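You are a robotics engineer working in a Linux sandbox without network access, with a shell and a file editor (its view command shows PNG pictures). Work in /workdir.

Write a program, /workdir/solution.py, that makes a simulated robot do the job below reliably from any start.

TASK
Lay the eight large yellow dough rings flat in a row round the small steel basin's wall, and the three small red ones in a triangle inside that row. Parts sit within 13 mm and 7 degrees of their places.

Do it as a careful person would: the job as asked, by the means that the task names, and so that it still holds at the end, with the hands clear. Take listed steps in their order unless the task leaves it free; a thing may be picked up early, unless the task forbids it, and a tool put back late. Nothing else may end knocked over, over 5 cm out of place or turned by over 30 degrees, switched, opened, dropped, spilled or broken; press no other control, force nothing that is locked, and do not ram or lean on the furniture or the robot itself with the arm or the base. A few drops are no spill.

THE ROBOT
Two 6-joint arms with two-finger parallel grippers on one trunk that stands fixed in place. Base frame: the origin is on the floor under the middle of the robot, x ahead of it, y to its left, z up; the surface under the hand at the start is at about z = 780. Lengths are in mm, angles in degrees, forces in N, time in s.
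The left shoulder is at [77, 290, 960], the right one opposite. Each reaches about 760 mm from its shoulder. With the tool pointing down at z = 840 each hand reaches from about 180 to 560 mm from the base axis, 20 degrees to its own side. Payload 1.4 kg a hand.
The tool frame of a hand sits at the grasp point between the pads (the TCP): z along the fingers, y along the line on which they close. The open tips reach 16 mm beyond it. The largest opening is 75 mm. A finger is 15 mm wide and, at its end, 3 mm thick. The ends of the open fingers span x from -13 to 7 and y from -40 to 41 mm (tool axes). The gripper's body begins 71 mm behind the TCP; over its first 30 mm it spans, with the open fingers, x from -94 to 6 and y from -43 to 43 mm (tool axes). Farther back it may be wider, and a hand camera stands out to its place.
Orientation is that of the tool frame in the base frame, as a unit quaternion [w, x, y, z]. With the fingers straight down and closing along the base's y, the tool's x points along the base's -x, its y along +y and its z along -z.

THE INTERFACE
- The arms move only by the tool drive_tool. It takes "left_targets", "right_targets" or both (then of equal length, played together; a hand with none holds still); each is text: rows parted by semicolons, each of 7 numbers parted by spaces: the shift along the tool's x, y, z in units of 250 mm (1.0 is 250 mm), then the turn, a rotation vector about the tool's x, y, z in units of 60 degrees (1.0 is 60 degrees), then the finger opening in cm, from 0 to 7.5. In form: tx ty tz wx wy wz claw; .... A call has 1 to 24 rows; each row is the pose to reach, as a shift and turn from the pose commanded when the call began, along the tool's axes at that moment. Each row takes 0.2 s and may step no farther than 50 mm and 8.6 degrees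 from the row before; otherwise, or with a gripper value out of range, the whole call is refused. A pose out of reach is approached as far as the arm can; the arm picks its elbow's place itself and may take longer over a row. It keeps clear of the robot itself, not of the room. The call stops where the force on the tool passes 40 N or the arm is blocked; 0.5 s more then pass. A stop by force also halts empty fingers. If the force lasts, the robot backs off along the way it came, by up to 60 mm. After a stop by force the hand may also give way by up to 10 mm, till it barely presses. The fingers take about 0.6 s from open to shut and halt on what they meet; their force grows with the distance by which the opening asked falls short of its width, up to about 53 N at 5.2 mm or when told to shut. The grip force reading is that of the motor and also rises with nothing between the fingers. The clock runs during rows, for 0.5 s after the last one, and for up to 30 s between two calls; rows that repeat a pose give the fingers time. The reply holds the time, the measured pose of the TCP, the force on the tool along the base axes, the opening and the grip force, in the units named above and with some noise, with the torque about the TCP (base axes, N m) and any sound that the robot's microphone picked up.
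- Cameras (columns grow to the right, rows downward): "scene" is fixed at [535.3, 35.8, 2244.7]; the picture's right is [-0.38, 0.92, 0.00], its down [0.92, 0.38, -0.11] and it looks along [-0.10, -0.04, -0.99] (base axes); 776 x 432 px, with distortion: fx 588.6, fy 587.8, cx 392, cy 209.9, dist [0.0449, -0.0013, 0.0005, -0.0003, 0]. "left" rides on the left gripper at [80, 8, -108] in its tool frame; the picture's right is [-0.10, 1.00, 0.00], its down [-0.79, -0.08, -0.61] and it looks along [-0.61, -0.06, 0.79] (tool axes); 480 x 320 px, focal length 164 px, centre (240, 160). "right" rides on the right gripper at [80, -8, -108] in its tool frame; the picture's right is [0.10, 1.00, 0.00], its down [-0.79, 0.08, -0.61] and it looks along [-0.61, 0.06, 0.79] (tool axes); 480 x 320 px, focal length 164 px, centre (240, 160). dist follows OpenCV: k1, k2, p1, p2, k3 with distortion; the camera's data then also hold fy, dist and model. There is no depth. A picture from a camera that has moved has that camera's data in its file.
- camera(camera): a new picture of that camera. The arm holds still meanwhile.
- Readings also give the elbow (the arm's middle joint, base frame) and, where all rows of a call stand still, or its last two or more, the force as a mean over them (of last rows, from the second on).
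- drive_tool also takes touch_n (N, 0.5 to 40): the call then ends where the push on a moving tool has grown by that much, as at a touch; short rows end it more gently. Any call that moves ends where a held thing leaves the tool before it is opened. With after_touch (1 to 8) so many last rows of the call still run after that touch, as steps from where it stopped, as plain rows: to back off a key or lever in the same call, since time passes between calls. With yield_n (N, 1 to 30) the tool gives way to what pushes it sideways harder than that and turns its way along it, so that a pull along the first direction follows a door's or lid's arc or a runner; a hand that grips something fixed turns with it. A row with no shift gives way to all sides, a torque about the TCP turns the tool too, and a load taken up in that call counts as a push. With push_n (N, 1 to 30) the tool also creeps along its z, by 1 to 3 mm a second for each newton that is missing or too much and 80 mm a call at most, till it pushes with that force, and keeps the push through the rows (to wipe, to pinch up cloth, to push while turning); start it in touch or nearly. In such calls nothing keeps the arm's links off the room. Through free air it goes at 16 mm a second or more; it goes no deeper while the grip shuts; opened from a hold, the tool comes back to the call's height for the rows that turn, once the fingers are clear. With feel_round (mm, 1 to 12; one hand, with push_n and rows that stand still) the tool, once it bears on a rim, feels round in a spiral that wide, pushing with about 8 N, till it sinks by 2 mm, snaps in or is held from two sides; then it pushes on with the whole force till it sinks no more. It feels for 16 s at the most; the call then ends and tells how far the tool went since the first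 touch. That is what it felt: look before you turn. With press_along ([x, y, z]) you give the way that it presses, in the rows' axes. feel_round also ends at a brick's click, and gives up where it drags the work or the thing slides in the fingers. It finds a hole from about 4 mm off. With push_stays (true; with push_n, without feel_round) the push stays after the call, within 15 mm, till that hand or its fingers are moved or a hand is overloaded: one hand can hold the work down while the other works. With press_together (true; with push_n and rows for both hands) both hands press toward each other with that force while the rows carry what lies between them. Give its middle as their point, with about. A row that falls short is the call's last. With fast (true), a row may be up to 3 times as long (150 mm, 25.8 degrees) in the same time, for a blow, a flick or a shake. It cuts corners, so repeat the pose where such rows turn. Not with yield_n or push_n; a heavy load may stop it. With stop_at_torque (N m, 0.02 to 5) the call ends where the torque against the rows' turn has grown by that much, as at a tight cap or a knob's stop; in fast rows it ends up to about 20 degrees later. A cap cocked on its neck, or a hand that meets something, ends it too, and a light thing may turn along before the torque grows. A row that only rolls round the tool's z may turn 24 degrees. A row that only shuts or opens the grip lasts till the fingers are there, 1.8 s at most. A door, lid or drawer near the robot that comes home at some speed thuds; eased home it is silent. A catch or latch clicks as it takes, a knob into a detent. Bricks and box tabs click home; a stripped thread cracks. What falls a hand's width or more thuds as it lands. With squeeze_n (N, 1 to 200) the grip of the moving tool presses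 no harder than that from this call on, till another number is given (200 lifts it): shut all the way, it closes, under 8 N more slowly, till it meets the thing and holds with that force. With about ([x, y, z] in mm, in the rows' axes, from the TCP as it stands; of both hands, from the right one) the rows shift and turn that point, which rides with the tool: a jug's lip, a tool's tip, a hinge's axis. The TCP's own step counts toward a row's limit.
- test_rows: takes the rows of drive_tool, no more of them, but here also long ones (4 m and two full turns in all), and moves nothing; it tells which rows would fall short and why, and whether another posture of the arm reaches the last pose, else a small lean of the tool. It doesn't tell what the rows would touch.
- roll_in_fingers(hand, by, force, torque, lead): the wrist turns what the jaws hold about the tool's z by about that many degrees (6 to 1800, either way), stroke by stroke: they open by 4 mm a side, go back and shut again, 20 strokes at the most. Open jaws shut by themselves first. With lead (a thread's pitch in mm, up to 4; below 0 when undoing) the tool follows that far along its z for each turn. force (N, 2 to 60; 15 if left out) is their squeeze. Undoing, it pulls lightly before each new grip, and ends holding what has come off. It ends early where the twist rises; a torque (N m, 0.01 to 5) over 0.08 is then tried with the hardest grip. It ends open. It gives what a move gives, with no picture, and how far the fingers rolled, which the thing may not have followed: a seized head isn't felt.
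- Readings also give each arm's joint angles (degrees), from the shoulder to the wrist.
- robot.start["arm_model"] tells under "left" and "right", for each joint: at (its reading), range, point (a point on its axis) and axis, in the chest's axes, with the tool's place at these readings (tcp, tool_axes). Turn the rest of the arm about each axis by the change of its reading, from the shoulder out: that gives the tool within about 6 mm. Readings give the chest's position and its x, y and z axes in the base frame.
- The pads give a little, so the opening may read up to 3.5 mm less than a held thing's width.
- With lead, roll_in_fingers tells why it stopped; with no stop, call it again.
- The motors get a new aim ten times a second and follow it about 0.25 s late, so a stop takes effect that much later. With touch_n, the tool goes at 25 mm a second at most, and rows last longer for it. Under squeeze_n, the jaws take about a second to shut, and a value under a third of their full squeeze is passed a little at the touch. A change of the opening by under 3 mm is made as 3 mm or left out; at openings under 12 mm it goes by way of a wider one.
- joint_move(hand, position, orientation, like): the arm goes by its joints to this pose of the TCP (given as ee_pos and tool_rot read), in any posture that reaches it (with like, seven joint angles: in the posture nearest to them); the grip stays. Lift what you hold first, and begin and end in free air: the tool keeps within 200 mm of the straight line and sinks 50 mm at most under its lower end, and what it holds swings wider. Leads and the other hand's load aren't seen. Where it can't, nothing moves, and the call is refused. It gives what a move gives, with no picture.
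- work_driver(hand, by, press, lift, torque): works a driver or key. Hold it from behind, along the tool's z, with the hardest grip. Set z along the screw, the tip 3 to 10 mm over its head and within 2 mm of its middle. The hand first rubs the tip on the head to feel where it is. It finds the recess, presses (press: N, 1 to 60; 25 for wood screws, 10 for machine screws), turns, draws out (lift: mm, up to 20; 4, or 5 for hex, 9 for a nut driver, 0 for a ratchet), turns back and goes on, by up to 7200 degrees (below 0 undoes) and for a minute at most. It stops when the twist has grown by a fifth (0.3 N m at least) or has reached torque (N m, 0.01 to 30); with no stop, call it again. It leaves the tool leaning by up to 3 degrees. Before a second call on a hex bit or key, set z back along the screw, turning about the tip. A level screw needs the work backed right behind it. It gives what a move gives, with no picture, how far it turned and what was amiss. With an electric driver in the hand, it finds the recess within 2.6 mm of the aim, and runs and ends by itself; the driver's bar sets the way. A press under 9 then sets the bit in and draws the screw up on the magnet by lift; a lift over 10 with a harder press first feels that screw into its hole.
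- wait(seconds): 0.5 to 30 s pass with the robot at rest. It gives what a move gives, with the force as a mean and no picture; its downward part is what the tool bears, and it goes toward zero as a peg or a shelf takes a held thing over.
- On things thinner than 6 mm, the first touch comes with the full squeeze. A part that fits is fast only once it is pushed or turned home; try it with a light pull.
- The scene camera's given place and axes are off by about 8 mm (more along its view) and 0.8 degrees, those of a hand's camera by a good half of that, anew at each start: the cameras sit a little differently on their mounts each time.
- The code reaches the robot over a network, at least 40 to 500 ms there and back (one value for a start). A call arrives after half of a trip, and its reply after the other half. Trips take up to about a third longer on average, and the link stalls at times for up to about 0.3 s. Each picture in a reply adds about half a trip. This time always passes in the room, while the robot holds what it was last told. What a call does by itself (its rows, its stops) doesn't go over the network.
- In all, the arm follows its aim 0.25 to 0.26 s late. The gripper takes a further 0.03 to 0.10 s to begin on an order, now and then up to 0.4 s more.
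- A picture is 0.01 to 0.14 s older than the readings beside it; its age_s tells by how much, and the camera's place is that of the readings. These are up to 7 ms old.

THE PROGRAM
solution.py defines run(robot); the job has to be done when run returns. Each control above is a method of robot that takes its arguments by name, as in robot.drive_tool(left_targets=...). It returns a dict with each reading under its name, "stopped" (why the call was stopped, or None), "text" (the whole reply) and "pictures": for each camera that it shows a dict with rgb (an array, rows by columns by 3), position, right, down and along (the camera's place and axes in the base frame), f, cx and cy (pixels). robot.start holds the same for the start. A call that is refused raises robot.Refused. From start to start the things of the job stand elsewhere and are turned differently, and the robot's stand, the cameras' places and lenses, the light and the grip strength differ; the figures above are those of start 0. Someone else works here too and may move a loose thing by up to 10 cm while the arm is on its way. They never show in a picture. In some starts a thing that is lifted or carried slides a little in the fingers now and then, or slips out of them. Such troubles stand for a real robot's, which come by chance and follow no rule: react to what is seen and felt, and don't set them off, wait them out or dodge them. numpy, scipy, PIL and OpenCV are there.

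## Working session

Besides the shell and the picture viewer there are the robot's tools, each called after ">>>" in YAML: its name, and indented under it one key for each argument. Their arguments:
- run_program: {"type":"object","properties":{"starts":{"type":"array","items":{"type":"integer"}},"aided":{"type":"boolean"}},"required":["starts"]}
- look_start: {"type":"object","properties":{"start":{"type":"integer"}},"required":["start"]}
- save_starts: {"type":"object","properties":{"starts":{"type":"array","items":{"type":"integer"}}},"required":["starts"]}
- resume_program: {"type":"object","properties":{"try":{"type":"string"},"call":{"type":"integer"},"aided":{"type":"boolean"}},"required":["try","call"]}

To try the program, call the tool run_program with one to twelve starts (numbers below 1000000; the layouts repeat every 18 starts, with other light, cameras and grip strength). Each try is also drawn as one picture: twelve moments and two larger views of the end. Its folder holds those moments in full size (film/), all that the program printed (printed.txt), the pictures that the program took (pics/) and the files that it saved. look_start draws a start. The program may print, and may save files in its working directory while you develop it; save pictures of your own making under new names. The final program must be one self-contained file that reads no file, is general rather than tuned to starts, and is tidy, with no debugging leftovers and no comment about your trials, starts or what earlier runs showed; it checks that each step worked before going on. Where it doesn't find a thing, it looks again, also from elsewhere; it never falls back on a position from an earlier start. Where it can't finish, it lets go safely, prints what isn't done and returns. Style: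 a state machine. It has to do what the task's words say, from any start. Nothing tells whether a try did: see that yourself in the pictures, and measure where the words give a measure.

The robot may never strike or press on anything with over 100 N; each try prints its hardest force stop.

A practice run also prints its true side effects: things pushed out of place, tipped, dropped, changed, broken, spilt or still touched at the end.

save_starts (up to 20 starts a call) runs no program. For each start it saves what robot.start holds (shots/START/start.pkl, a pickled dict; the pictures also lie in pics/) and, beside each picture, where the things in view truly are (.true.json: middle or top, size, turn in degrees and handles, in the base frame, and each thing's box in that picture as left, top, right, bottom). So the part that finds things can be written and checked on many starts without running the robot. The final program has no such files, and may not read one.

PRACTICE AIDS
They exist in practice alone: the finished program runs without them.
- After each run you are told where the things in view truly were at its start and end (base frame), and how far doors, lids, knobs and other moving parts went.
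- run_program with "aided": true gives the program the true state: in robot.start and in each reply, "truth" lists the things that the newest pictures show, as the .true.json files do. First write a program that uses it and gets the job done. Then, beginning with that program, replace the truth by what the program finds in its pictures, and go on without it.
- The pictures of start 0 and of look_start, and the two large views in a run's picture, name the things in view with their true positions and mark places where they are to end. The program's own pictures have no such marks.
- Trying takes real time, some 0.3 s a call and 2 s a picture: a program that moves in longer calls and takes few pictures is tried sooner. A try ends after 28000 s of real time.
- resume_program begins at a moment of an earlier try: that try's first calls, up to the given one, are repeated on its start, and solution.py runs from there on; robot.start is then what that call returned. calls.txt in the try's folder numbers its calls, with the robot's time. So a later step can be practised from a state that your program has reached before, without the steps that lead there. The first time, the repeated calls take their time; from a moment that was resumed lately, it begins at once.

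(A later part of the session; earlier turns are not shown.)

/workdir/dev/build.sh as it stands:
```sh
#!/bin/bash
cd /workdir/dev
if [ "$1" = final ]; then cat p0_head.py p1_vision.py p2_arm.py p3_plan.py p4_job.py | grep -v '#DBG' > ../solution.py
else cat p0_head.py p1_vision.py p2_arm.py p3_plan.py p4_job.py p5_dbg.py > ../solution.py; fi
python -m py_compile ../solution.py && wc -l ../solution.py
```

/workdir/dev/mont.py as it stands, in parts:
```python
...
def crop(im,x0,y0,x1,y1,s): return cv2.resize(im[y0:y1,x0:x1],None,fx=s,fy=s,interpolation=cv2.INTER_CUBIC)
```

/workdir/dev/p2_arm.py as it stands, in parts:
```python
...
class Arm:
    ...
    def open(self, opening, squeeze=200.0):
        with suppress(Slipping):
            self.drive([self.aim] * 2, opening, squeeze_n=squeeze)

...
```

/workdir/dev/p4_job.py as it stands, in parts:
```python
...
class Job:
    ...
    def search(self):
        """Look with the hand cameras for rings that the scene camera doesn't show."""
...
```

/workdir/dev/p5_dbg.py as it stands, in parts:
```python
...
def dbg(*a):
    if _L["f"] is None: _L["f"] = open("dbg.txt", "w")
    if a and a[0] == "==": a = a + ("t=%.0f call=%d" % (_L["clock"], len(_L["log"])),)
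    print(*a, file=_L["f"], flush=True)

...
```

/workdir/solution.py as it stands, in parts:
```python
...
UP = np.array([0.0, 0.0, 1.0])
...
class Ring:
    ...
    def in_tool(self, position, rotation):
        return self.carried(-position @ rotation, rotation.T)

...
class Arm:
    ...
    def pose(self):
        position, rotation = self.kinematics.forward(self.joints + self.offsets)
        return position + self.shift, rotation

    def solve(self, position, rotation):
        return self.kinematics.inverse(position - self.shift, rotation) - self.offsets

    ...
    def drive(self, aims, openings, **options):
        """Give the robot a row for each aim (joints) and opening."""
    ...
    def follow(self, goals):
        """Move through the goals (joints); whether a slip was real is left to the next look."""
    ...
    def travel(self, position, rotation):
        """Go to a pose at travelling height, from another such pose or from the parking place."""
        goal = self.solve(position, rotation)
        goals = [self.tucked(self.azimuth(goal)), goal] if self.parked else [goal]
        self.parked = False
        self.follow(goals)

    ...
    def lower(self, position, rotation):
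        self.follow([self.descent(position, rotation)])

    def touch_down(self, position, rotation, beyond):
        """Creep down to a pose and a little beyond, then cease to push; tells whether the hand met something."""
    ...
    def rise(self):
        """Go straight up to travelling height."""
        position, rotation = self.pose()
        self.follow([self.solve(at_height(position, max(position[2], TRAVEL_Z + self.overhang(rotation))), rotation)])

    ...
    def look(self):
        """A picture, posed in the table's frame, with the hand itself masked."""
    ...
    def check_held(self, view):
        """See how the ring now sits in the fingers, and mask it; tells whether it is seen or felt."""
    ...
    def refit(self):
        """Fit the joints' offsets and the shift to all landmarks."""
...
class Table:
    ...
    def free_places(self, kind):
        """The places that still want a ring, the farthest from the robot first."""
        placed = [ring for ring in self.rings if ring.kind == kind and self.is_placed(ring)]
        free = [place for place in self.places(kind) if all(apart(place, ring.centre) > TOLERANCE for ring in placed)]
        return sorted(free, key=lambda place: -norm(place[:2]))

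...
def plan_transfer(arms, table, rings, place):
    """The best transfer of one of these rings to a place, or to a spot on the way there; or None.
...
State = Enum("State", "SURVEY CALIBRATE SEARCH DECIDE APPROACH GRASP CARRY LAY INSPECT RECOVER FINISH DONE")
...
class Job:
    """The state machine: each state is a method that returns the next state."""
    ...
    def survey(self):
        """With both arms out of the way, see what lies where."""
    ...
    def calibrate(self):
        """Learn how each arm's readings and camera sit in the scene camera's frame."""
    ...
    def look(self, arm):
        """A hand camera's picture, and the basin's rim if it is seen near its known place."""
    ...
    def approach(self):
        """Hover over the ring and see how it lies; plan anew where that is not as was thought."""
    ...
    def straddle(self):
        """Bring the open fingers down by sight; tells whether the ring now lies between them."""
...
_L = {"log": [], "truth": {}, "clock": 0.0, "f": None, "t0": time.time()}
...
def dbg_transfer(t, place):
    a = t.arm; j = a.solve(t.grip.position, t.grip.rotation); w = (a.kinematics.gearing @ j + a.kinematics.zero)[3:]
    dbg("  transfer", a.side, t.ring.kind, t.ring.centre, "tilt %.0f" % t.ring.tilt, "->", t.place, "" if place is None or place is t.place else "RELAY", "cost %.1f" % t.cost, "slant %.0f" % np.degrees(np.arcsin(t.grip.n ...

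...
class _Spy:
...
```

```bash
cd /workdir; ls runs/038_start41/pics | tr '\n' ' ' | cut -c1-1500; grep -nE "==|low|hover|down" runs/038_start41/dbg.txt | head -30 | cut -c1-200
```

```text
000_left.json 000_left.png 000_right.json 000_right.png 000_scene.json 000_scene.png 006_scene.json 006_scene.png 010_left.json 010_left.png 013_left.json 013_left.png 017_left.json 017_left.png 019_left.json 019_left.png 024_left.json 024_left.png 026_left.json 026_left.png 030_left.json 030_left.png 038_right.json 038_right.png 040_right.json 040_right.png 046_right.json 046_right.png 048_right.json 048_right.png 053_right.json 053_right.png 055_right.json 055_right.png 059_right.json 059_right.png 062_right.json 062_right.png 066_right.json 066_right.png 068_right.json 068_right.png 073_right.json 073_right.png 075_right.json 075_right.png 079_scene.json 079_scene.png 084_right.json 084_right.png 086_right.json 086_right.png 089_right.json 089_right.png 214_scene.json 214_scene.png 218_right.json 218_right.png 220_right.json 220_right.png 223_right.json 223_right.png 344_scene.json 344_scene.png 348_left.json 348_left.png 350_left.json 350_left.png 352_left.json 352_left.png 435_scene.json 435_scene.png 439_left.json 439_left.png 441_left.json 441_left.png 443_left.json 443_left.png 525_scene.json 525_scene.png 
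2:  table [451.1 -75.4] 11 placed 0 phase {'yellow': 0, 'red': 0} basin err [0.  2.1] TRUE 
14:  table [451.1 -75.4] 11 placed 0 phase {'yellow': 0, 'red': 0} basin err [0.1 2.1] TRUE 
17:  hover d [-1.8 -4.  -2.7] tilt 4 dir 19 q 0.94 guess tilt 0 dir 0 true d [-0.3 -1.5  0. ] tilt 0
18:  low 26 miss [0.4 0.2 0.3] d [ 0.5 -0.5 -1.3] tilt 3 dir -14 q 0.93 guess tilt 0 dir 0 true d [-0.3 -1.5  0. ] tilt 0
19:  low 13 miss [ 0.1  0.1 -0.1] d [ 0.2 -0.6 -0.7] tilt 3 dir 20 q 0.88 guess tilt 0 dir 0 true d [-0.3 -1.5  0. ] tilt 0
22:  down [ 0.9  0.3 -2.6] True bend 65
56:  table [451.1 -75.4] 11 placed 0 phase {'yellow': 0, 'red': 0} basin err [0.  2.1] TRUE 
59:  hover d [ 3.3  5.7 -2.8] tilt 4 dir -18 q 0.90 guess tilt 0 dir 0 true d [-0.  -0.2  0. ] tilt 0
60:  low 26 miss [-0.5  0.9  1.1] d [ 1.9  1.6 -3. ] tilt 3 dir 36 q 0.82 guess tilt 0 dir 0 true d [-0.  -0.2  0. ] tilt 0
61:  low 13 miss [0.2 1.  0.2] d [ 0.9  1.2 -2.1] tilt 3 dir 32 q 0.81 guess tilt 0 dir 0 true d [-0.  -0.2  0. ] tilt 0
66:  down [ 0.2  0.2 -5. ] True bend 76
100:  table [451.1 -75.4] 11 placed 0 phase {'yellow': 0, 'red': 0} basin err [0.1 2.1] TRUE 
102:  transfer left yellow [475.1 373.6 797. ] tilt 0 -> [376.1 -75.4 789. ]  cost 0.0 slant 0 wrist [  0.1  -0.6 -56.3] tries 0
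103:  hover d [2.  0.9 3.8] tilt 4 dir 1 q 0.92 guess tilt 0 dir 0 true d [-0.3  0.8  0. ] tilt 0
104:  low 26 miss [-1.3  0.6 -0.4] d [-0.2  0.6  1.7] tilt 3 dir 6 q 0.92 guess tilt 0 dir 0 true d [-0.3  0.8  0. ] tilt 0
105:  low 13 miss [-1.6  0.2 -0.8] d [-0.1  0.4  1. ] tilt 3 dir 10 q 0.92 guess tilt 0 dir 0 true d [-0.3  0.8  0. ] tilt 0
108:  down [-1.8 -0.3 -1.9] True bend 56
110:    CLOSE yellow 55.1/0.0 52.0/0.3 48.5/1.4!
112:    CLOSE yellow 55.4/0.0 52.5/0.1 49.0/1.7!
114:    CLOSE yellow 55.1/0.0 52.0/0.5 48.5/1.6!
116:    CLOSE yellow 55.4/0.0 52.5/0.1 48.8/1.6! h48.8/1.8
117:    CLOSE yellow 54.7/0.0 52.9/0.1 50.0/0.7
119:    CLOSE yellow 55.1/0.0 52.0/0.6 48.5/1.4!
121:    CLOSE yellow 55.4/0.2 52.5/1.2 48.8/1.7!
123:    CLOSE yellow 54.7/0.0 51.9/0.0 48.3/1.9! h48.3/2.0
125:    CLOSE yellow 55.3/0.1 52.2/0.4 48.5/1.6!
127:    CLOSE yellow 54.6/0.0 51.7/0.5 47.9/2.4!
129:    CLOSE yellow 54.9/0.0 52.0/0.6 48.5/1.4!
131:    CLOSE yellow 55.4/0.0 52.4/0.2 48.6/1.5! h48.6/1.9
133:    CLOSE yellow 54.7/0.1 51.9/0.9 48.1/1.4!
```

```bash
cd /workdir; python - <<'E'
from PIL import Image
ims=[Image.open(f'runs/038_start41/pics/{n}.png').crop((150,90,330,250)).resize((720,640),Image.LANCZOS) for n in ('089_right','352_left')]
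o=Image.new('RGB',(1440,640))
for i,m in enumerate(ims): o.paste(m,(720*i,0))
o.save('/tmp/a.png')
E
```

```text
(no output)
```

View /tmp/a.png

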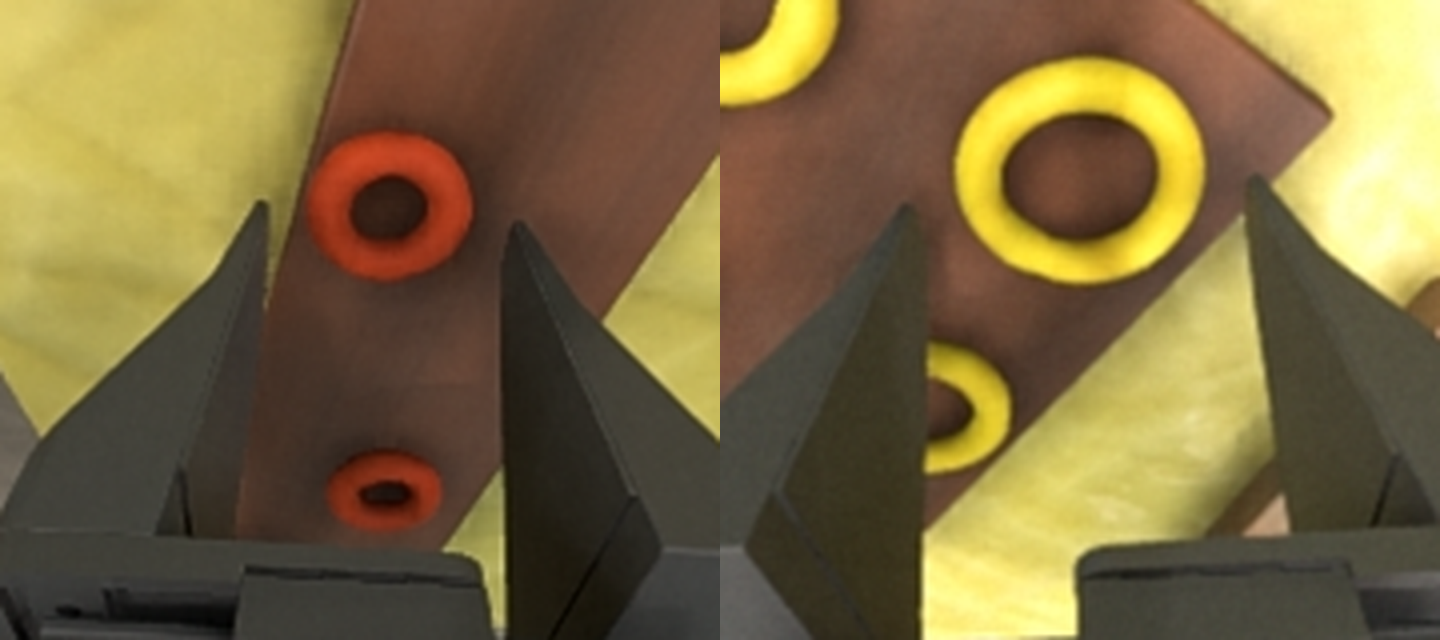

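```bash
cd /workdir; ls runs/038_start131/pics | grep png | tr '\n' ' '; echo; awk 'NR>=78 && NR<=100' runs/038_start131/calls.txt | tr '\n' '|'; grep -n -B3 -A1 "down" runs/038_start131/dbg.txt | cut -c1-160 | head -40
```

```text
000_left.png 000_right.png 000_scene.png 006_scene.png 010_left.png 013_left.png 017_left.png 019_left.png 024_left.png 026_left.png 031_left.png 038_right.png 041_right.png 046_right.png 048_right.png 054_right.png 056_right.png 060_right.png 063_right.png 067_scene.png 072_right.png 075_right.png 077_right.png 168_scene.png 172_right.png 175_right.png 177_right.png 263_scene.png 267_left.png 269_left.png 271_left.png 332_scene.png 336_left.png 338_left.png 340_left.png 400_scene.png 
78 146.2 s drive_tool|79 147.3 s drive_tool|80 148.3 s drive_tool|81 149.5 s drive_tool|82 150.9 s drive_tool|83 152.0 s drive_tool|84 153.1 s drive_tool|85 154.3 s drive_tool|86 155.3 s drive_tool|87 156.3 s drive_tool|88 157.4 s drive_tool|89 158.4 s drive_tool|90 159.6 s drive_tool|91 160.9 s drive_tool|92 161.9 s drive_tool|93 163.2 s drive_tool|94 164.3 s drive_tool|95 165.4 s drive_tool|96 166.6 s drive_tool|97 167.7 s drive_tool|98 168.6 s drive_tool|99 169.8 s drive_tool|100 170.9 s drive_tool|17-  low 13 miss [0.9 0.2 0.1] d [ 0.2 -1.  -1. ] tilt 3 dir 12 q 0.87 guess tilt 0 dir 0 true d [-0.2 -0.6  0. ] tilt 0
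18-  STOPPED drive_tool stopped in row 7 (right hand): the force on the tool changed by as much as was asked; the 
19-    stop at 3.7
20:  down [ 0.5  0.7 -3.7] True bend 65
21-  STOPPED drive_tool stopped in row 1 (right hand): the held thing left the tool; the commanded pose is now the
--
81-  low 13 miss [ 0.8 -0.5 -0.1] d [ 0.3 -0.7 -1.4] tilt 2 dir 7 q 0.87 guess tilt 0 dir 0 true d [ 0.6 -0.4  0. ] tilt 0
82-  STOPPED drive_tool stopped in row 7 (right hand): the force on the tool changed by as much as was asked; the 
83-    stop at 3.6
84:  down [ 1.  -0.4 -3.6] True bend 73
85-  STOPPED drive_tool stopped in row 1 (right hand): the held thing left the tool; the commanded pose is now the
--
149-  low 13 miss [0.3 0.2 0.4] d [ 0.1 -0.5  0.1] tilt 3 dir 23 q 0.92 guess tilt 0 dir 0 true d [-0.1 -0.2  0. ] tilt 0
150-  STOPPED drive_tool stopped in row 9 (left hand): the force on the tool changed by as much as was asked; the c
151-    stop at 1.6
152:  down [ 1.4 -0.1 -1.6] True bend 60
153-  STOPPED drive_tool stopped in row 1 (left hand): the held thing left the tool; the commanded pose is now the 
--
202-  low 13 miss [ 0.8 -0.1 -0.5] d [-0.3 -0.1  0.6] tilt 3 dir 52 q 0.93 guess tilt 0 dir 0 true d [-0.9  0.9  0. ] tilt 0
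203-  STOPPED drive_tool stopped in row 8 (left hand): the force on the tool changed by as much as was asked; the c
204-    stop at 1.3
205:  down [ 1.1 -0.  -1.3] True bend 74
206-    CLOSE yellow 54.0/0.9 48.3/1.9
```

```bash
cd /workdir; cat > dev/x_step.py <<'E'
import numpy as np
def run(robot):
    s=robot.start
    side="right" if s["right_gripper_width"]<45 and s["right_ee_pos"][2]<850 else "left"
    P=37.7 if side=="right" else 52.7
    f=open("out.txt","w"); S={"w":s[side+"_gripper_width"],"t":s["clock"]}
    def step(o,row="0 0 0 0 0 0",n=1,**k):
        r=robot.drive_tool(**{side+"_targets":"; ".join(["%s %.4f"%(row,o/10)]*n)},**k)
        dt=r["clock"]-S["t"]; S.update(w=r[side+"_gripper_width"],t=r["clock"],r=r)
        return "%.1f/%.1f%s(%.1f)"%(S["w"],r[side+"_gripper_force"],"!" if r["stopped"] else "",dt)
    print("free",step(P+14),*["%.1f:%s"%(d,step(S["w"]-d)) for d in (0.4,0.8,1.2,1.4,1.6,2.0)],file=f,flush=True)
    print(S["r"]["text"],file=f)
    for c in range(14):
        for name,d,row in (("a",3.1,None),("b",1.7,None),("c",2.3,None),("d",3.1,"0.004 0 0 0 0 0")):
            if c==0 and name=="a": step(P+6)
            out=[step(P+3.5)] if S["w"]>P-3 else []
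            out=[step(P+4),step(P,row="0 0 0 0 0 0")]
            out.append(step(S["w"]-d,row or "0 0 0 0 0 0"))
            if row: step(S["w"],"-0.004 0 0 0 0 0")
            print(name,*out[1:],file=f,flush=True)
            if c==0: print(S["r"]["text"][:200],file=f)
E
cp dev/x_step.py solution.py
```

```text
(no output)
```

>>> resume_program:
  try: "038_start131"
  call: 80

```text
start 131: the program ran to its end; ended at 391 s after 206 calls; force stops 0; side effects: rg red is still touched; picture: runs/039_start131/film.png
truly, at the start (base frame, mm): small steel basin middle [455.0, -66.0, 799.0], turned -87.0 degrees; large yellow dough ring middle [394.0, 383.0, 797.0], turned -168.0 degrees; large yellow dough ring middle [395.0, 299.0, 797.0], turned -133.0 degrees; large yellow dough ring middle [402.0, 215.0, 797.0], turned -160.0 degrees; large yellow dough ring middle [391.0, 114.0, 797.0], turned 30.0 degrees; large yellow dough ring middle [477.0, 389.0, 797.0], turned 94.0 degrees; large yellow dough ring middle [485.0, 302.0, 797.0], turned -162.0 degrees; large yellow dough ring middle [489.0, 215.0, 797.0], turned -10.0 degrees; large yellow dough ring middle [517.0, 127.0, 797.0], turned 8.0 degrees; small red dough ring middle [421.0, -357.0, 797.0], turned 94.0 degrees; small red dough ring middle [410.0, -463.0, 797.0], turned -58.0 degrees; small red dough ring middle [352.0, -506.0, 797.0], turned -42.0 degrees; narrow pastry board middle [425.0, -409.0, 786.0], turned -114.0 degrees; wide pastry board middle [441.0, 257.0, 786.0], turned -87.0 degrees
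truly, at the end (base frame, mm): small steel basin middle [455.0, -66.0, 799.0], turned -87.0 degrees; large yellow dough ring middle [394.0, 383.0, 797.0], turned -168.0 degrees; large yellow dough ring middle [395.0, 299.0, 797.0], turned -133.0 degrees; large yellow dough ring middle [402.0, 215.0, 797.0], turned -160.0 degrees; large yellow dough ring middle [391.0, 114.0, 797.0], turned 30.0 degrees; large yellow dough ring middle [477.0, 389.0, 797.0], turned 94.0 degrees; large yellow dough ring middle [485.0, 302.0, 797.0], turned -162.0 degrees; large yellow dough ring middle [489.0, 215.0, 797.0], turned -10.0 degrees; large yellow dough ring middle [517.0, 127.0, 797.0], turned 8.0 degrees; small red dough ring middle [421.0, -356.0, 797.0], turned 94.0 degrees; small red dough ring middle [414.0, -465.0, 797.0], turned -59.0 degrees; small red dough ring middle [356.0, -507.0, 797.0], turned -43.0 degrees; narrow pastry board middle [432.0, -411.0, 786.0], turned -115.0 degrees; kitchen scale tare button middle [704.0, -505.0, 799.0], slid to -0.0 (shut 0.0, open 2.0); bottle cap middle [460.0, 642.0, 1028.0], turned -90.0 degrees; green water bottle middle [460.0, 642.0, 907.0], turned -90.0 degrees
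truly, parts that move: hanging ring turns from -1 (shut) to 100 (open) degrees: -0.4 at the start, -0.4 to -0.4 on the way, -0.4 at the end; kitchen scale tare button slides from 0 (shut) to 2 (open) mm: -0 at the start, -0 to -0 on the way, -0 at the end
```

```bash
cd /workdir; cat $(ls -d runs/* | tail -1)/out.txt | sort -s -k1,1 | cut -c1-260
```

```text
a 37.2/0.1(1.4) 33.4/2.0(1.0)
a 38.2/0.0(1.0) 35.3/0.5(1.5)
a 37.4/0.1(1.4) 34.6/0.5(1.5)
a 37.6/0.1(1.5) 34.6/0.0(1.4)
a 37.6/0.1(1.4) 34.6/0.0(1.5)
a 37.6/0.1(1.0) 34.6/0.1(1.5)
a 37.6/0.0(1.4) 34.6/0.1(1.5)
a 37.6/0.0(1.5) 34.6/0.1(1.4)
a 37.6/0.1(1.5) 34.6/0.0(0.9)
a 37.6/0.0(1.0) 34.6/0.1(1.0)
a 37.6/0.1(1.5) 34.6/0.0(1.4)
a 37.6/0.1(1.4) 34.6/0.0(1.0)
a 37.6/0.0(1.5) 34.6/0.1(1.0)
a 37.6/0.0(1.4) 34.6/0.0(1.0)
b 37.2/0.2(1.6) 34.6/1.6(1.4)
b 37.2/0.0(1.4) 37.2/0.0(1.0)
b 37.4/0.0(1.0) 34.6/0.3(1.5)
b 37.6/0.1(1.5) 37.6/0.1(0.9)
b 37.6/0.0(1.5) 37.6/0.1(0.9)
b 37.6/0.0(1.5) 37.6/0.2(1.0)
b 37.6/0.0(1.5) 37.6/0.0(1.0)
b 37.6/0.1(1.5) 37.6/0.1(0.9)
b 37.6/0.0(0.9) 37.6/0.1(1.0)
b 37.6/0.1(1.0) 37.6/0.0(0.9)
b 37.6/0.1(1.5) 37.6/0.0(0.9)
b 37.6/0.0(1.5) 37.6/0.0(1.0)
b 37.6/0.0(1.5) 37.6/0.0(1.0)
b 37.6/0.0(1.0) 37.6/0.1(1.0)
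c 37.6/0.1(1.5) 34.8/1.3(1.5)
c 37.2/0.1(1.0) 34.6/0.9(0.9)
c 37.6/0.0(1.5) 34.6/0.4(1.5)
c 37.6/0.1(1.0) 34.6/0.1(1.5)
c 37.6/0.0(1.4) 34.6/0.2(1.0)
c 37.6/0.0(1.5) 34.6/0.0(1.5)
c 37.6/0.1(1.0) 34.6/0.1(1.5)
c 37.6/0.0(1.0) 34.6/0.2(1.4)
c 37.6/0.0(1.0) 34.6/0.0(1.5)
c 37.6/0.0(1.5) 34.6/0.0(1.4)
c 37.6/0.1(1.0) 34.6/0.0(1.4)
c 37.6/0.2(1.5) 34.6/0.0(1.5)
c 37.6/0.0(1.5) 34.6/0.1(0.9)
c 37.6/0.0(0.9) 34.6/0.0(1.0)
chest position: [0.2, -0.1, 960.2]
chest axes: [[1.0, 0.0, 0.0], [0.0, 1.0, 0.0], [0.0, 0.0, 1.0]]
clock: 155.8
clock: 161.7
clock: 165.8
clock: 169.8
clock: 175.9
d 37.8/0.1(1.5) 35.1/0.0(1.4)
d 37.4/0.0(1.1) 34.2/0.1(1.4)
d 37.6/0.1(1.0) 34.6/0.1(1.5)
d 37.6/0.1(1.4) 34.6/0.0(1.5)
d 37.6/0.1(1.5) 34.6/0.1(1.4)
d 37.6/0.0(1.5) 34.6/0.1(1.4)
d 37.6/0.1(1.5) 34.6/0.1(1.4)
d 37.6/0.1(1.5) 34.6/0.2(1.5)
d 37.6/0.0(0.9) 34.6/0.0(1.5)
d 37.6/0.1(1.4) 34.6/0.1(1.0)
d 37.6/0.0(1.0) 34.6/0.1(1.5)
d 37.6/0.1(1.0) 34.6/0.1(1.4)
d 37.6/0.0(0.9) 34.6/0.1(1.5)
d 37.6/0.0(1.5) 34.6/0.1(1.5)
free 51.3/0.1(1.2) 0.4:51.3/0.1(0.9) 0.8:51.3/0.0(1.0) 1.2:51.3/0.0(1.0) 1.4:51.3/0.1(0.9) 1.6:51.3/0.1(1.0) 2.0:48.3/0.0(1.5)
left_ee_pos: [129.1, 554.5, 1009.7]
left_ee_pos: [129.1, 554.5, 1009.7]
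left_ee_pos: [129.1, 554.5, 1009.7]
left_ee_pos: [129.1, 554.5, 1009.7]
left_ee_pos: [129.1, 554.5, 1009.7]
left_elbow: [74.0, 352.0, 1221.9]
left_gr
left_gripper_force: 0.2
left_gripper_width: 75.0
left_gripper_width: 75.0
left_joint angles: [-74.7, 7.5, 0.0, 89.8, 82.1, 90.4, 0.6]
left_mean force: [-0.09, -0.18, 0.1]
left_mean force: [-0.09, 0.03, 0.23]
left_mean force: [-0.39, -0.22, 0.08]
left_mean force: [0.04, -0.02, -0.21]
left_tool_rot: [0.003, -0.611, 0.792, 0.007]
left_tool_rot: [0.003, -0.611, 0.792, 0.007]
left_tool_rot: [0.003, -0.611, 0.792, 0.007]
left_tool_rot: [0.003, -0.611, 0.792, 0.007]
left_tool_rot: [0.003, -0.611, 0.792, 0.007]
left_wrist_force: [0.0, -0.8, -0.1]
left_wrist_force: [0.3, -1.0, -0.6]
left_wrist_force: [0.1, 0.2, -0.2]
left_wrist_force: [0.1, 0.4, 0.4]
left_wrist_force: [0.3, 0.2, -0.4]
left_wrist_torque: [-0.01, 0.0, 0.0]
left_wrist_torque: [0.0, -0.01, -
left_wrist_torque: [0.03, 0.0, 0.
left_wrist_torque: [0.01, 0.0, 0.0
left_wrist_torque: [0.01, -0.01, 0.02]
right joints allow a turn about the tool's z of: [30.0, -210.0]
right_ee_pos: [419.4, -359.7, 807.3]
right_elbow: [200.0, -339.1, 1193.0]
right_gripper_force: 0.0
right_gripper_width: 48.3
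right_joint angles: [-15.6, 28.3, 0.0, 110.3, 38.3, 91.5, 85.8]
right_mean force: [-0.02, -0.18, -0.15]
right_tool_rot: [0.03, 0.774, 0.633, 0.004]
right_wrist_force: [0.7, 0.2, -0.8]
right_wrist_torque: [-0.03, 0.0, 0.02]
```

```bash
cd /workdir; ls runs/039_start131 runs/039_start131/film; grep -E "right_ee_pos|^clock" runs/039_start131/out.txt | head
```

```text
runs/039_start131:
calls.txt
film
film.png
out.txt
printed.txt
solution.py

runs/039_start131/film:
00_0s.png
01_30s.png
02_52s.png
03_77s.png
04_101s.png
05_122s.png
06_152s.png
07_180s.png
08_224s.png
09_278s.png
10_327s.png
11_391s.png
clock: 155.8
right_ee_pos: [419.4, -359.7, 807.3]
clock: 161.7
clock: 165.8
clock: 169.8
clock: 175.9
```

View /workdir/runs/039_start131/film.png

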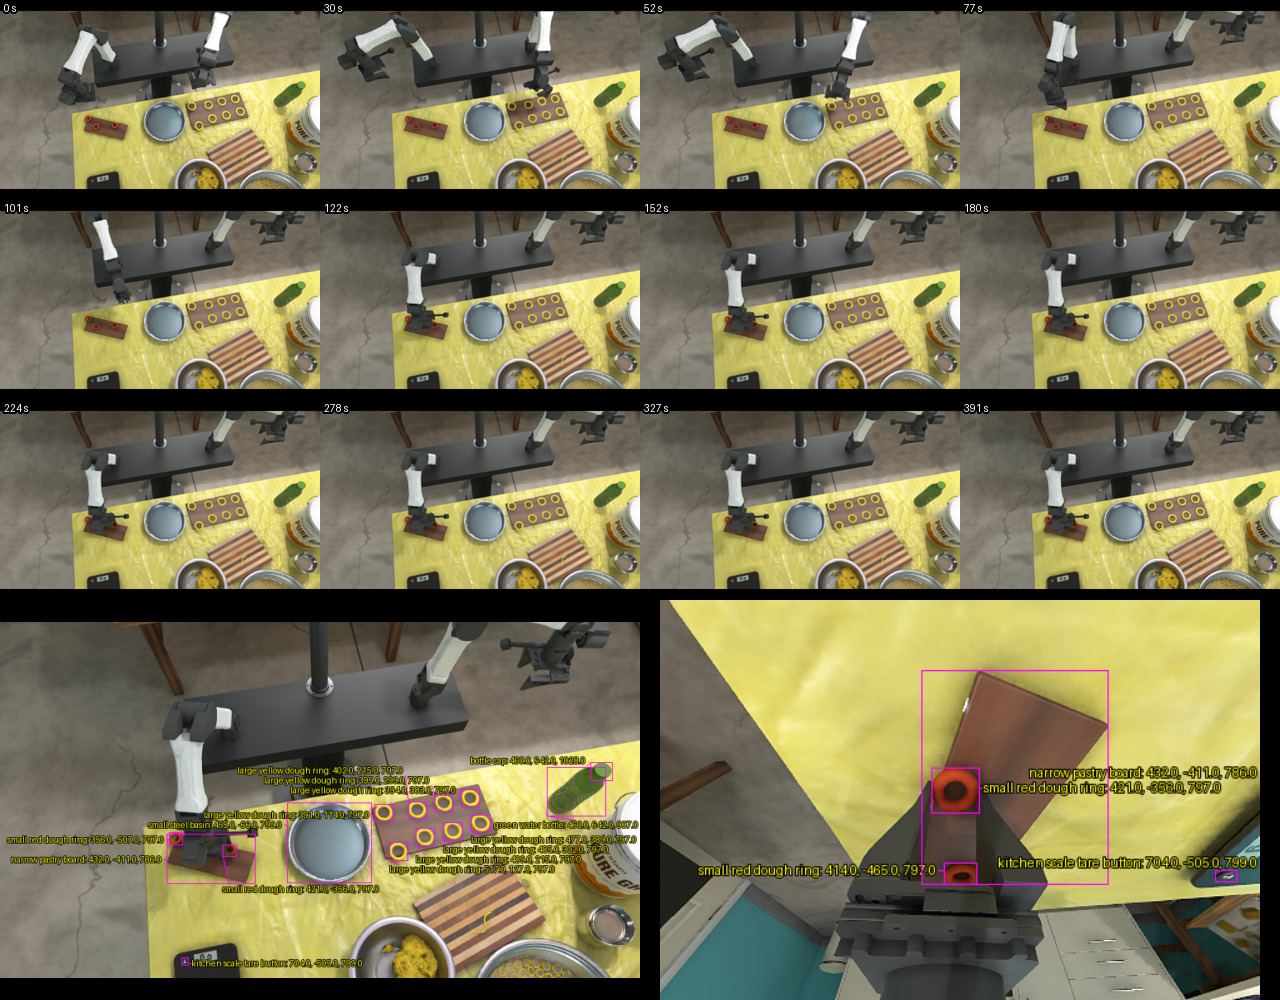

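```bash
cd /workdir; python - <<'E'
import re,glob
import numpy as np
P=[]
for f in glob.glob('runs/03[1-7]_*/dbg.txt'):
    for l in open(f):
        m=re.search(r'held .* sq ([\d.]+) w ([\d.]+)',l)
        if m: P.append((float(m.group(2)),float(m.group(1))))
P=np.array(P)
for w in np.arange(26,53,1.):
    s=P[(P[:,0]>=w)&(P[:,0]<w+1),1]
    if len(s): print(w,len(s),np.percentile(s,[5,25,50,75,95]).round(1))
E
grep -E "stroke|held" runs/033_start5/dbg.txt | sed -E 's/.*(sq [0-9.]+ w [0-9.]+).*/\1/' | tr '\n' '|' | cut -c1-2500
```

```text
33.0 12 [1.1 1.5 1.8 1.9 2.1]
34.0 49 [0.  0.6 1.  1.4 1.7]
45.0 16 [2.4 2.8 2.9 3.4 3.7]
46.0 53 [0.7 2.  2.5 2.7 3. ]
47.0 85 [1.8 2.1 2.3 2.6 2.8]
48.0 38 [1.5 1.6 1.9 2.3 2.5]
    stroke 47.8 / 2.0|sq 2.5 w 47.8|sq 2.2 w 47.8|sq 2.7 w 47.8|sq 2.4 w 47.8|  STOPPED drive_tool stopped in row 2 (left hand): the held thing left the tool; the commanded pose is now the |    stroke 45.8 / 2.7|sq 2.9 w 45.8|sq 2.9 w 45.8|sq 2.5 w 45.8|sq 2.7 w 45.8|    stroke 48.4 / 2.7|  STOPPED drive_tool stopped in row 2 (left hand): the held thing left the tool; the commanded pose is now the |    stroke 46.7 / 2.3|sq 2.4 w 46.7|sq 2.0 w 46.7|sq 2.6 w 46.7|sq 2.8 w 46.7|    stroke 48.5 / 2.1|    stroke 48.4 / 2.6|    stroke 48.4 / 2.2|sq 1.6 w 48.4|sq 1.5 w 48.4|sq 1.8 w 48.4|sq 1.6 w 48.4|    stroke 48.1 / 2.4|    stroke 48.1 / 2.3|    stroke 48.1 / 2.3|sq 1.9 w 48.1|sq 2.0 w 48.1|sq 1.9 w 48.1|sq 1.6 w 48.1|    stroke 47.1 / 3.9|sq 2.6 w 46.7|sq 1.8 w 46.7|sq 1.5 w 46.7|sq 2.5 w 46.7|    stroke 48.4 / 2.6|    stroke 48.4 / 2.0|    stroke 48.4 / 2.3|sq 1.6 w 48.2|sq 1.5 w 48.4|sq 1.7 w 48.4|sq 1.6 w 48.4|    stroke 48.0 / 3.3|  STOPPED drive_tool stopped in row 1 (left hand): the held thing left the tool; the commanded pose is now the |    stroke 46.5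 / 2.0|sq 2.5 w 46.5|sq 2.7 w 46.5|sq 2.0 w 46.5|sq 2.6 w 46.5|    stroke 33.5 / 8.0|  STOPPED drive_tool stopped in row 1 (right hand): the held thing left the tool; the commanded pose is now the|sq 1.0 w 34.5|sq 1.4 w 34.5|sq 1.7 w 34.5|sq 1.7 w 34.5|    stroke 33.4 / 3.2|sq 2.2 w 33.1|sq 1.6 w 33.1|sq 2.0 w 33.1|sq 1.8 w 33.1|  STOPPED drive_tool stopped in row 2 (right hand): the held thing left the tool; the commanded pose is now the|    stroke 34.5 / 1.4|sq 1.1 w 34.5|sq 0.6 w 34.5|sq 0.6 w 34.5|  STOPPED drive_tool stopped in row 2 (right hand): the held thing left the tool; the commanded pose is now the|    stroke 32.6 / 5.5|sq 0.6 w 34.2|sq 1.1 w 34.2|sq 0.5 w 34.2|sq 0.5 w 34.2|
```

```bash
cd /workdir; sed -n 18,60p dev/exp4.py; tail -n +30 runs/007_start5/out.txt | tr '\n' '|' | sed 's/  */ /g'; echo; tail -n +30 runs/006_start5/out.txt | grep -E "RING|grip|lift|carried" | cut -c1-80| tr '\n' '|'; cat runs/006_start5/printed.txt
```

```text
        def st(tag,t0): P('   ',tag,'dt %.1f'%(a.r['clock']-t0),a.width,a.force)
        def G(g,n=1,**k):
            t0=a.r['clock'];a.send([a.cmd]*n,g,**k);st('grip %s x%d %s'%(g,n,k),t0)
        def W(n=2):
            for _ in range(n):
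                t0=a.r['clock'];a.call('wait',seconds=1);st('wait',t0)
        for t,mode in zip(Y,'ABCDEFGH'):
            kind='yellow';c=np.array(t['centre']);R=a.ori(c,12,0);ring=Ring(kind,c.copy());P('RING',mode,c)
            off=0 if mode in 'DEH' else 1;op=70 if mode in 'DE' else 4 if mode=='H' else 26
            def tcp(ring,h): return ring.centre+R[:,1]*ring.radius*off+UP*(h-5)-R@np.array([3,0,16.])
            for h in (60,35,14,0):
                e=a.move(tcp(ring,h),R,grip=op,hold=3,learn=h>0,squeeze_n=200)
                if h in(60,0): continue
                v,r=pic(a,'pick%d'%h);g=locate_ring(v,Ring(kind,ring.centre),12,(10,10,10))
                if g is not None: ring=g
            P(e);k={}
            if mode=='A': k=dict(squeeze_n=3);G(0,**k);pic(a,mode+'1');W()
            if mode=='B': G(0,squeeze_n=2);W();pic(a,mode+'1');G(a.width-0.5);W()
            if mode=='C': G(0,8,squeeze_n=1);pic(a,mode+'1');W()
            if mode=='D': G(0,squeeze_n=3);pic(a,mode+'1');W()
            if mode=='E': G(0,squeeze_n=1.5);pic(a,mode+'1');W()
            if mode=='F': G(14);G(10.7);pic(a,mode+'1');W()
            if mode=='G': G(9,squeeze_n=2);pic(a,mode+'1');W()
            if mode=='H': G(22);G(25.1);pic(a,mode+'0');G(28.2);pic(a,mode+'1');W()
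            t0=a.r['clock'];a.move(a.p+[0,0,30],R,**k);st('lift',t0);v,r=pic(a,mode+'lift');P(near(r,c+[0,0,30]))
            t0=a.r['clock'];a.move(a.p+[0,0,-28],R,learn=False,**k);st('down',t0)
            G(op,2);a.move(a.p+[0,0,50],R);v,r=pic(a,mode+'after');P(near(r,c))
    finally:
        pickle.dump((robot.start,log),open('log.pkl','wb'))
([409.0, 213.0, 826.0], 1)| down dt 2.3 6.5 5.3| grip 26 x2 {} dt 1.4 25.5 0.1|([407.0, 213.0, 797.0], 0)|RING D [391. 114. 797.]|[-0.2 0.5 2.2]| grip 0 x1 {'squeeze_n': 3} dt 2.2 49.9 7.7| wait dt 2.3 48.8 2.1| wait dt 1.9 48.8 1.9| lift dt 2.3 44.5 4.4|([389.0, 112.0, 822.0], 4)| down dt 2.1 44.5 4.3| grip 70 x2 {} dt 1.5 69.5 0.1|([390.0, 111.0, 797.0], 0)|RING E [477. 389. 797.]|[-0.9 -0.5 0.9]| grip 0 x1 {'squeeze_n': 1.5} dt 2.2 51.5 0.9| wait dt 2.4 51.5 1.0| wait dt 1.8 51.5 1.3| lift dt 1.9 47.8 1.8|([476.0, 385.0, 822.0], 1)| down dt 2.2 47.8 1.7| grip 70 x2 {} dt 1.4 69.8 0.1|([476.0, 385.0, 797.0], 0)|RING F [485. 302. 797.]|[3.1 0.9 7.3]| grip 14 x1 {} dt 1.3 14.2 0.0| grip 10.7 x1 {} dt 1.5 10.4 0.9| wait dt 2.3 10.4 0.8| wait dt 1.9 10.4 1.2| lift dt 1.6 10.1 0.0|([489.0, 302.0, 797.0], 0)| down dt 2.2 10.1 0.5| grip 26 x2 {} dt 1.4 26.3 0.2|([491.0, 302.0, 797.0], 0)|RING G [489. 215. 797.]|[ 1.5 -0.2 2.8]| grip 9 x1 {'squeeze_n': 2} dt 2.1 10.8 2.4| wait dt 2.3 10.5 1.2| wait dt 1.9 10.5 1.4| lift dt 1.8 10.5 1.6|([496.0, 214.0, 823.0], 1)| down dt 2.2 10.5 1.6| grip 26 x2 {} dt 1.4 25.5 0.0|([496.0, 215.0, 797.0], 0)|RING H [517. 127. 797.]|[-1.9 0.8 1.4]| grip 22 x1 {} dt 1.3 21.8 0.0| grip 25.1 x1 {} dt 1.5 22.4 0.1| grip 28.2 x1 {} dt 6.4 22.8 0.0| wait dt 2.3 22.8 0.0| wait dt 1.9 22.8 0.0| lift dt 1.8 22.8 0.1|([519.0, 130.0, 821.0], 7)| down dt 2.2 22.9 0.0| grip 4 x2 {} dt 1.6 4.2 0.0|([522.0, 129.0, 797.0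], 0)|
grip 96.9 11.3 1.1|lift 6.6 ([522.0, 122.0, 842.0], 2, [54.0, 54.0, 10.0]) None|carried 75 6.8 ([383.0, -29.0, 845.0], 8, [54.0, 54.0, 10.0]) [387.5 -26.  788. |RING yellow [402. 215. 797.] 6|grip 132.3 11.4 4.5|grip 134.2 6.0 24.1|lift 6.2 ([410.0, 209.0, 851.0], 3, [54.0, 54.0, 10.0]) None|carried 10 6.2 ([397.0, -33.0, 789.0], 1, [54.0, 54.0, 10.0]) [ 384. -106.  788.|RING red [ 421. -356.  797.] 4|grip 164.4 0.0 0.7|grip 165.9 0.0 0.4|lift 0.0 ([422.0, -357.0, 797.0], 0, [38.0, 38.0, 10.0]) None|carried 30 0.0 ([397.0, -33.0, 789.0], 1, [54.0, 54.0, 10.0]) [455. -85. 788.]|ik fail [526.3 147.  879.2] 38.43009705431504
ik fail [403.9 -97.  865.5] 22.364737278425284
ik fail [ 390.8 -170.   874.5] 69.42285588388856
ik fail [ 377.8 -243.   875.5] 132.4002414050052
ik fail [ 377.8 -243.   870.5] 124.95664395635806
ik fail [ 573.1 -175.8  875.8] 26.46637332038425
ik fail [ 573.1 -175.8  870.8] 25.62333735857304
ik fail [ 521.7 -124.7  936.3] 54.48157026412586
```

```bash
cd /workdir; cat > dev/x_close.py <<'E'

import os
def run(robot):
    k=0
    while True:
        try: os.mkdir(f"/workdir/dev/slots/{k}"); break
        except FileExistsError: k+=1
    METHOD=k%6
    print("METHOD",METHOD)
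    job=_L["job"]=Job(_Spy(robot))
    try:
        job.survey()
        while not job.calibrated: job.calibrate(); job.survey()
        def step(arm,o,**kw):
            t=_L["clock"]; s=""
            try: arm.drive([arm.aim],o,**kw)
            except Slipping: s="!"
            return "%.1f/%.1f%s(%.1f)"%(arm.width,arm.squeeze,s,_L["clock"]-t)
        for kind,arm in (("red",job.arms[1]),("yellow",job.arms[0])):
            ring=sorted([r for r in job.table.rings if r.kind==kind],key=lambda r:-r.centre[1])[1]
            place=job.table.free_places(kind)[-1]
            job.transfer=plan_transfer([arm],job.table,[ring],place); dbg_transfer(job.transfer,place)
            if job.approach() is not State.GRASP: continue
            grip=job.transfer.grip; held=ring.in_tool(grip.position,grip.rotation)
            wide={4:{"red":0,"yellow":14}[kind],5:19}.get(METHOD,ring.width+6)
            if METHOD==5: grip.position=grip.position+grip.rotation[:,1]*ring.radius; held=ring.in_tool(grip.position,grip.rotation)
            arm.open(wide)
            if not job.straddle(): dbg("no straddle"); arm.rise(); job.survey(); continue
            p,R=arm.pose(); arm.follow([arm.solve(p+1.0*UP,R)]); dbg("  raised",arm.pose()[0]-p)
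            N=3 if METHOD==4 else 18
            for c in range(N):
                out=[]
                if METHOD in(0,1,2,5):
                    out.append(step(arm,0,squeeze_n={0:1.0,1:1.5,2:2.5,5:2.0}[METHOD]))
                    out.append("h"+step(arm,arm.width))
                elif METHOD==3:
                    out.append(step(arm,{"red":36.7,"yellow":52.2}[kind]))
                    out.append(step(arm,arm.width-2.2))
                    out.append("h"+step(arm,arm.width))
                else:
                    out.append(step(arm,{"red":13,"yellow":30}[kind]))
                    out.append("h"+step(arm,arm.width))
                if METHOD==4 or c==N-1:
                    arm.gripped=arm.held=held
                    p,R=arm.pose()
                    arm.rise(); arm.check_held(arm.look())
                    q=arm.pose()[0]
                    arm.travel(q+(-40,40,30),R); arm.travel(q,R); arm.check_held(arm.look())
                    arm.lower(p+10*UP,R); arm.check_held(arm.look()); arm.touch_down(p,R,0.5)
                    arm.gripped=arm.held=None
                out.append("o"+step(arm,wide,squeeze_n=200))
                dbg("    CLOSE",kind,*out)
            arm.refit(); arm.rise(); job.survey()
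    except Exception:
        dbg(traceback.format_exc()); print(traceback.format_exc()[-300:])
    print("clock %.0f"%_L["clock"])
    pickle.dump((robot.start, _L["log"]), open("log.pkl", "wb"))
E
rm -rf dev/slots/*; dev/build.sh; cat dev/x_close.py >> solution.py; python -m py_compile solution.py
```

```text
1691 ../solution.py
```

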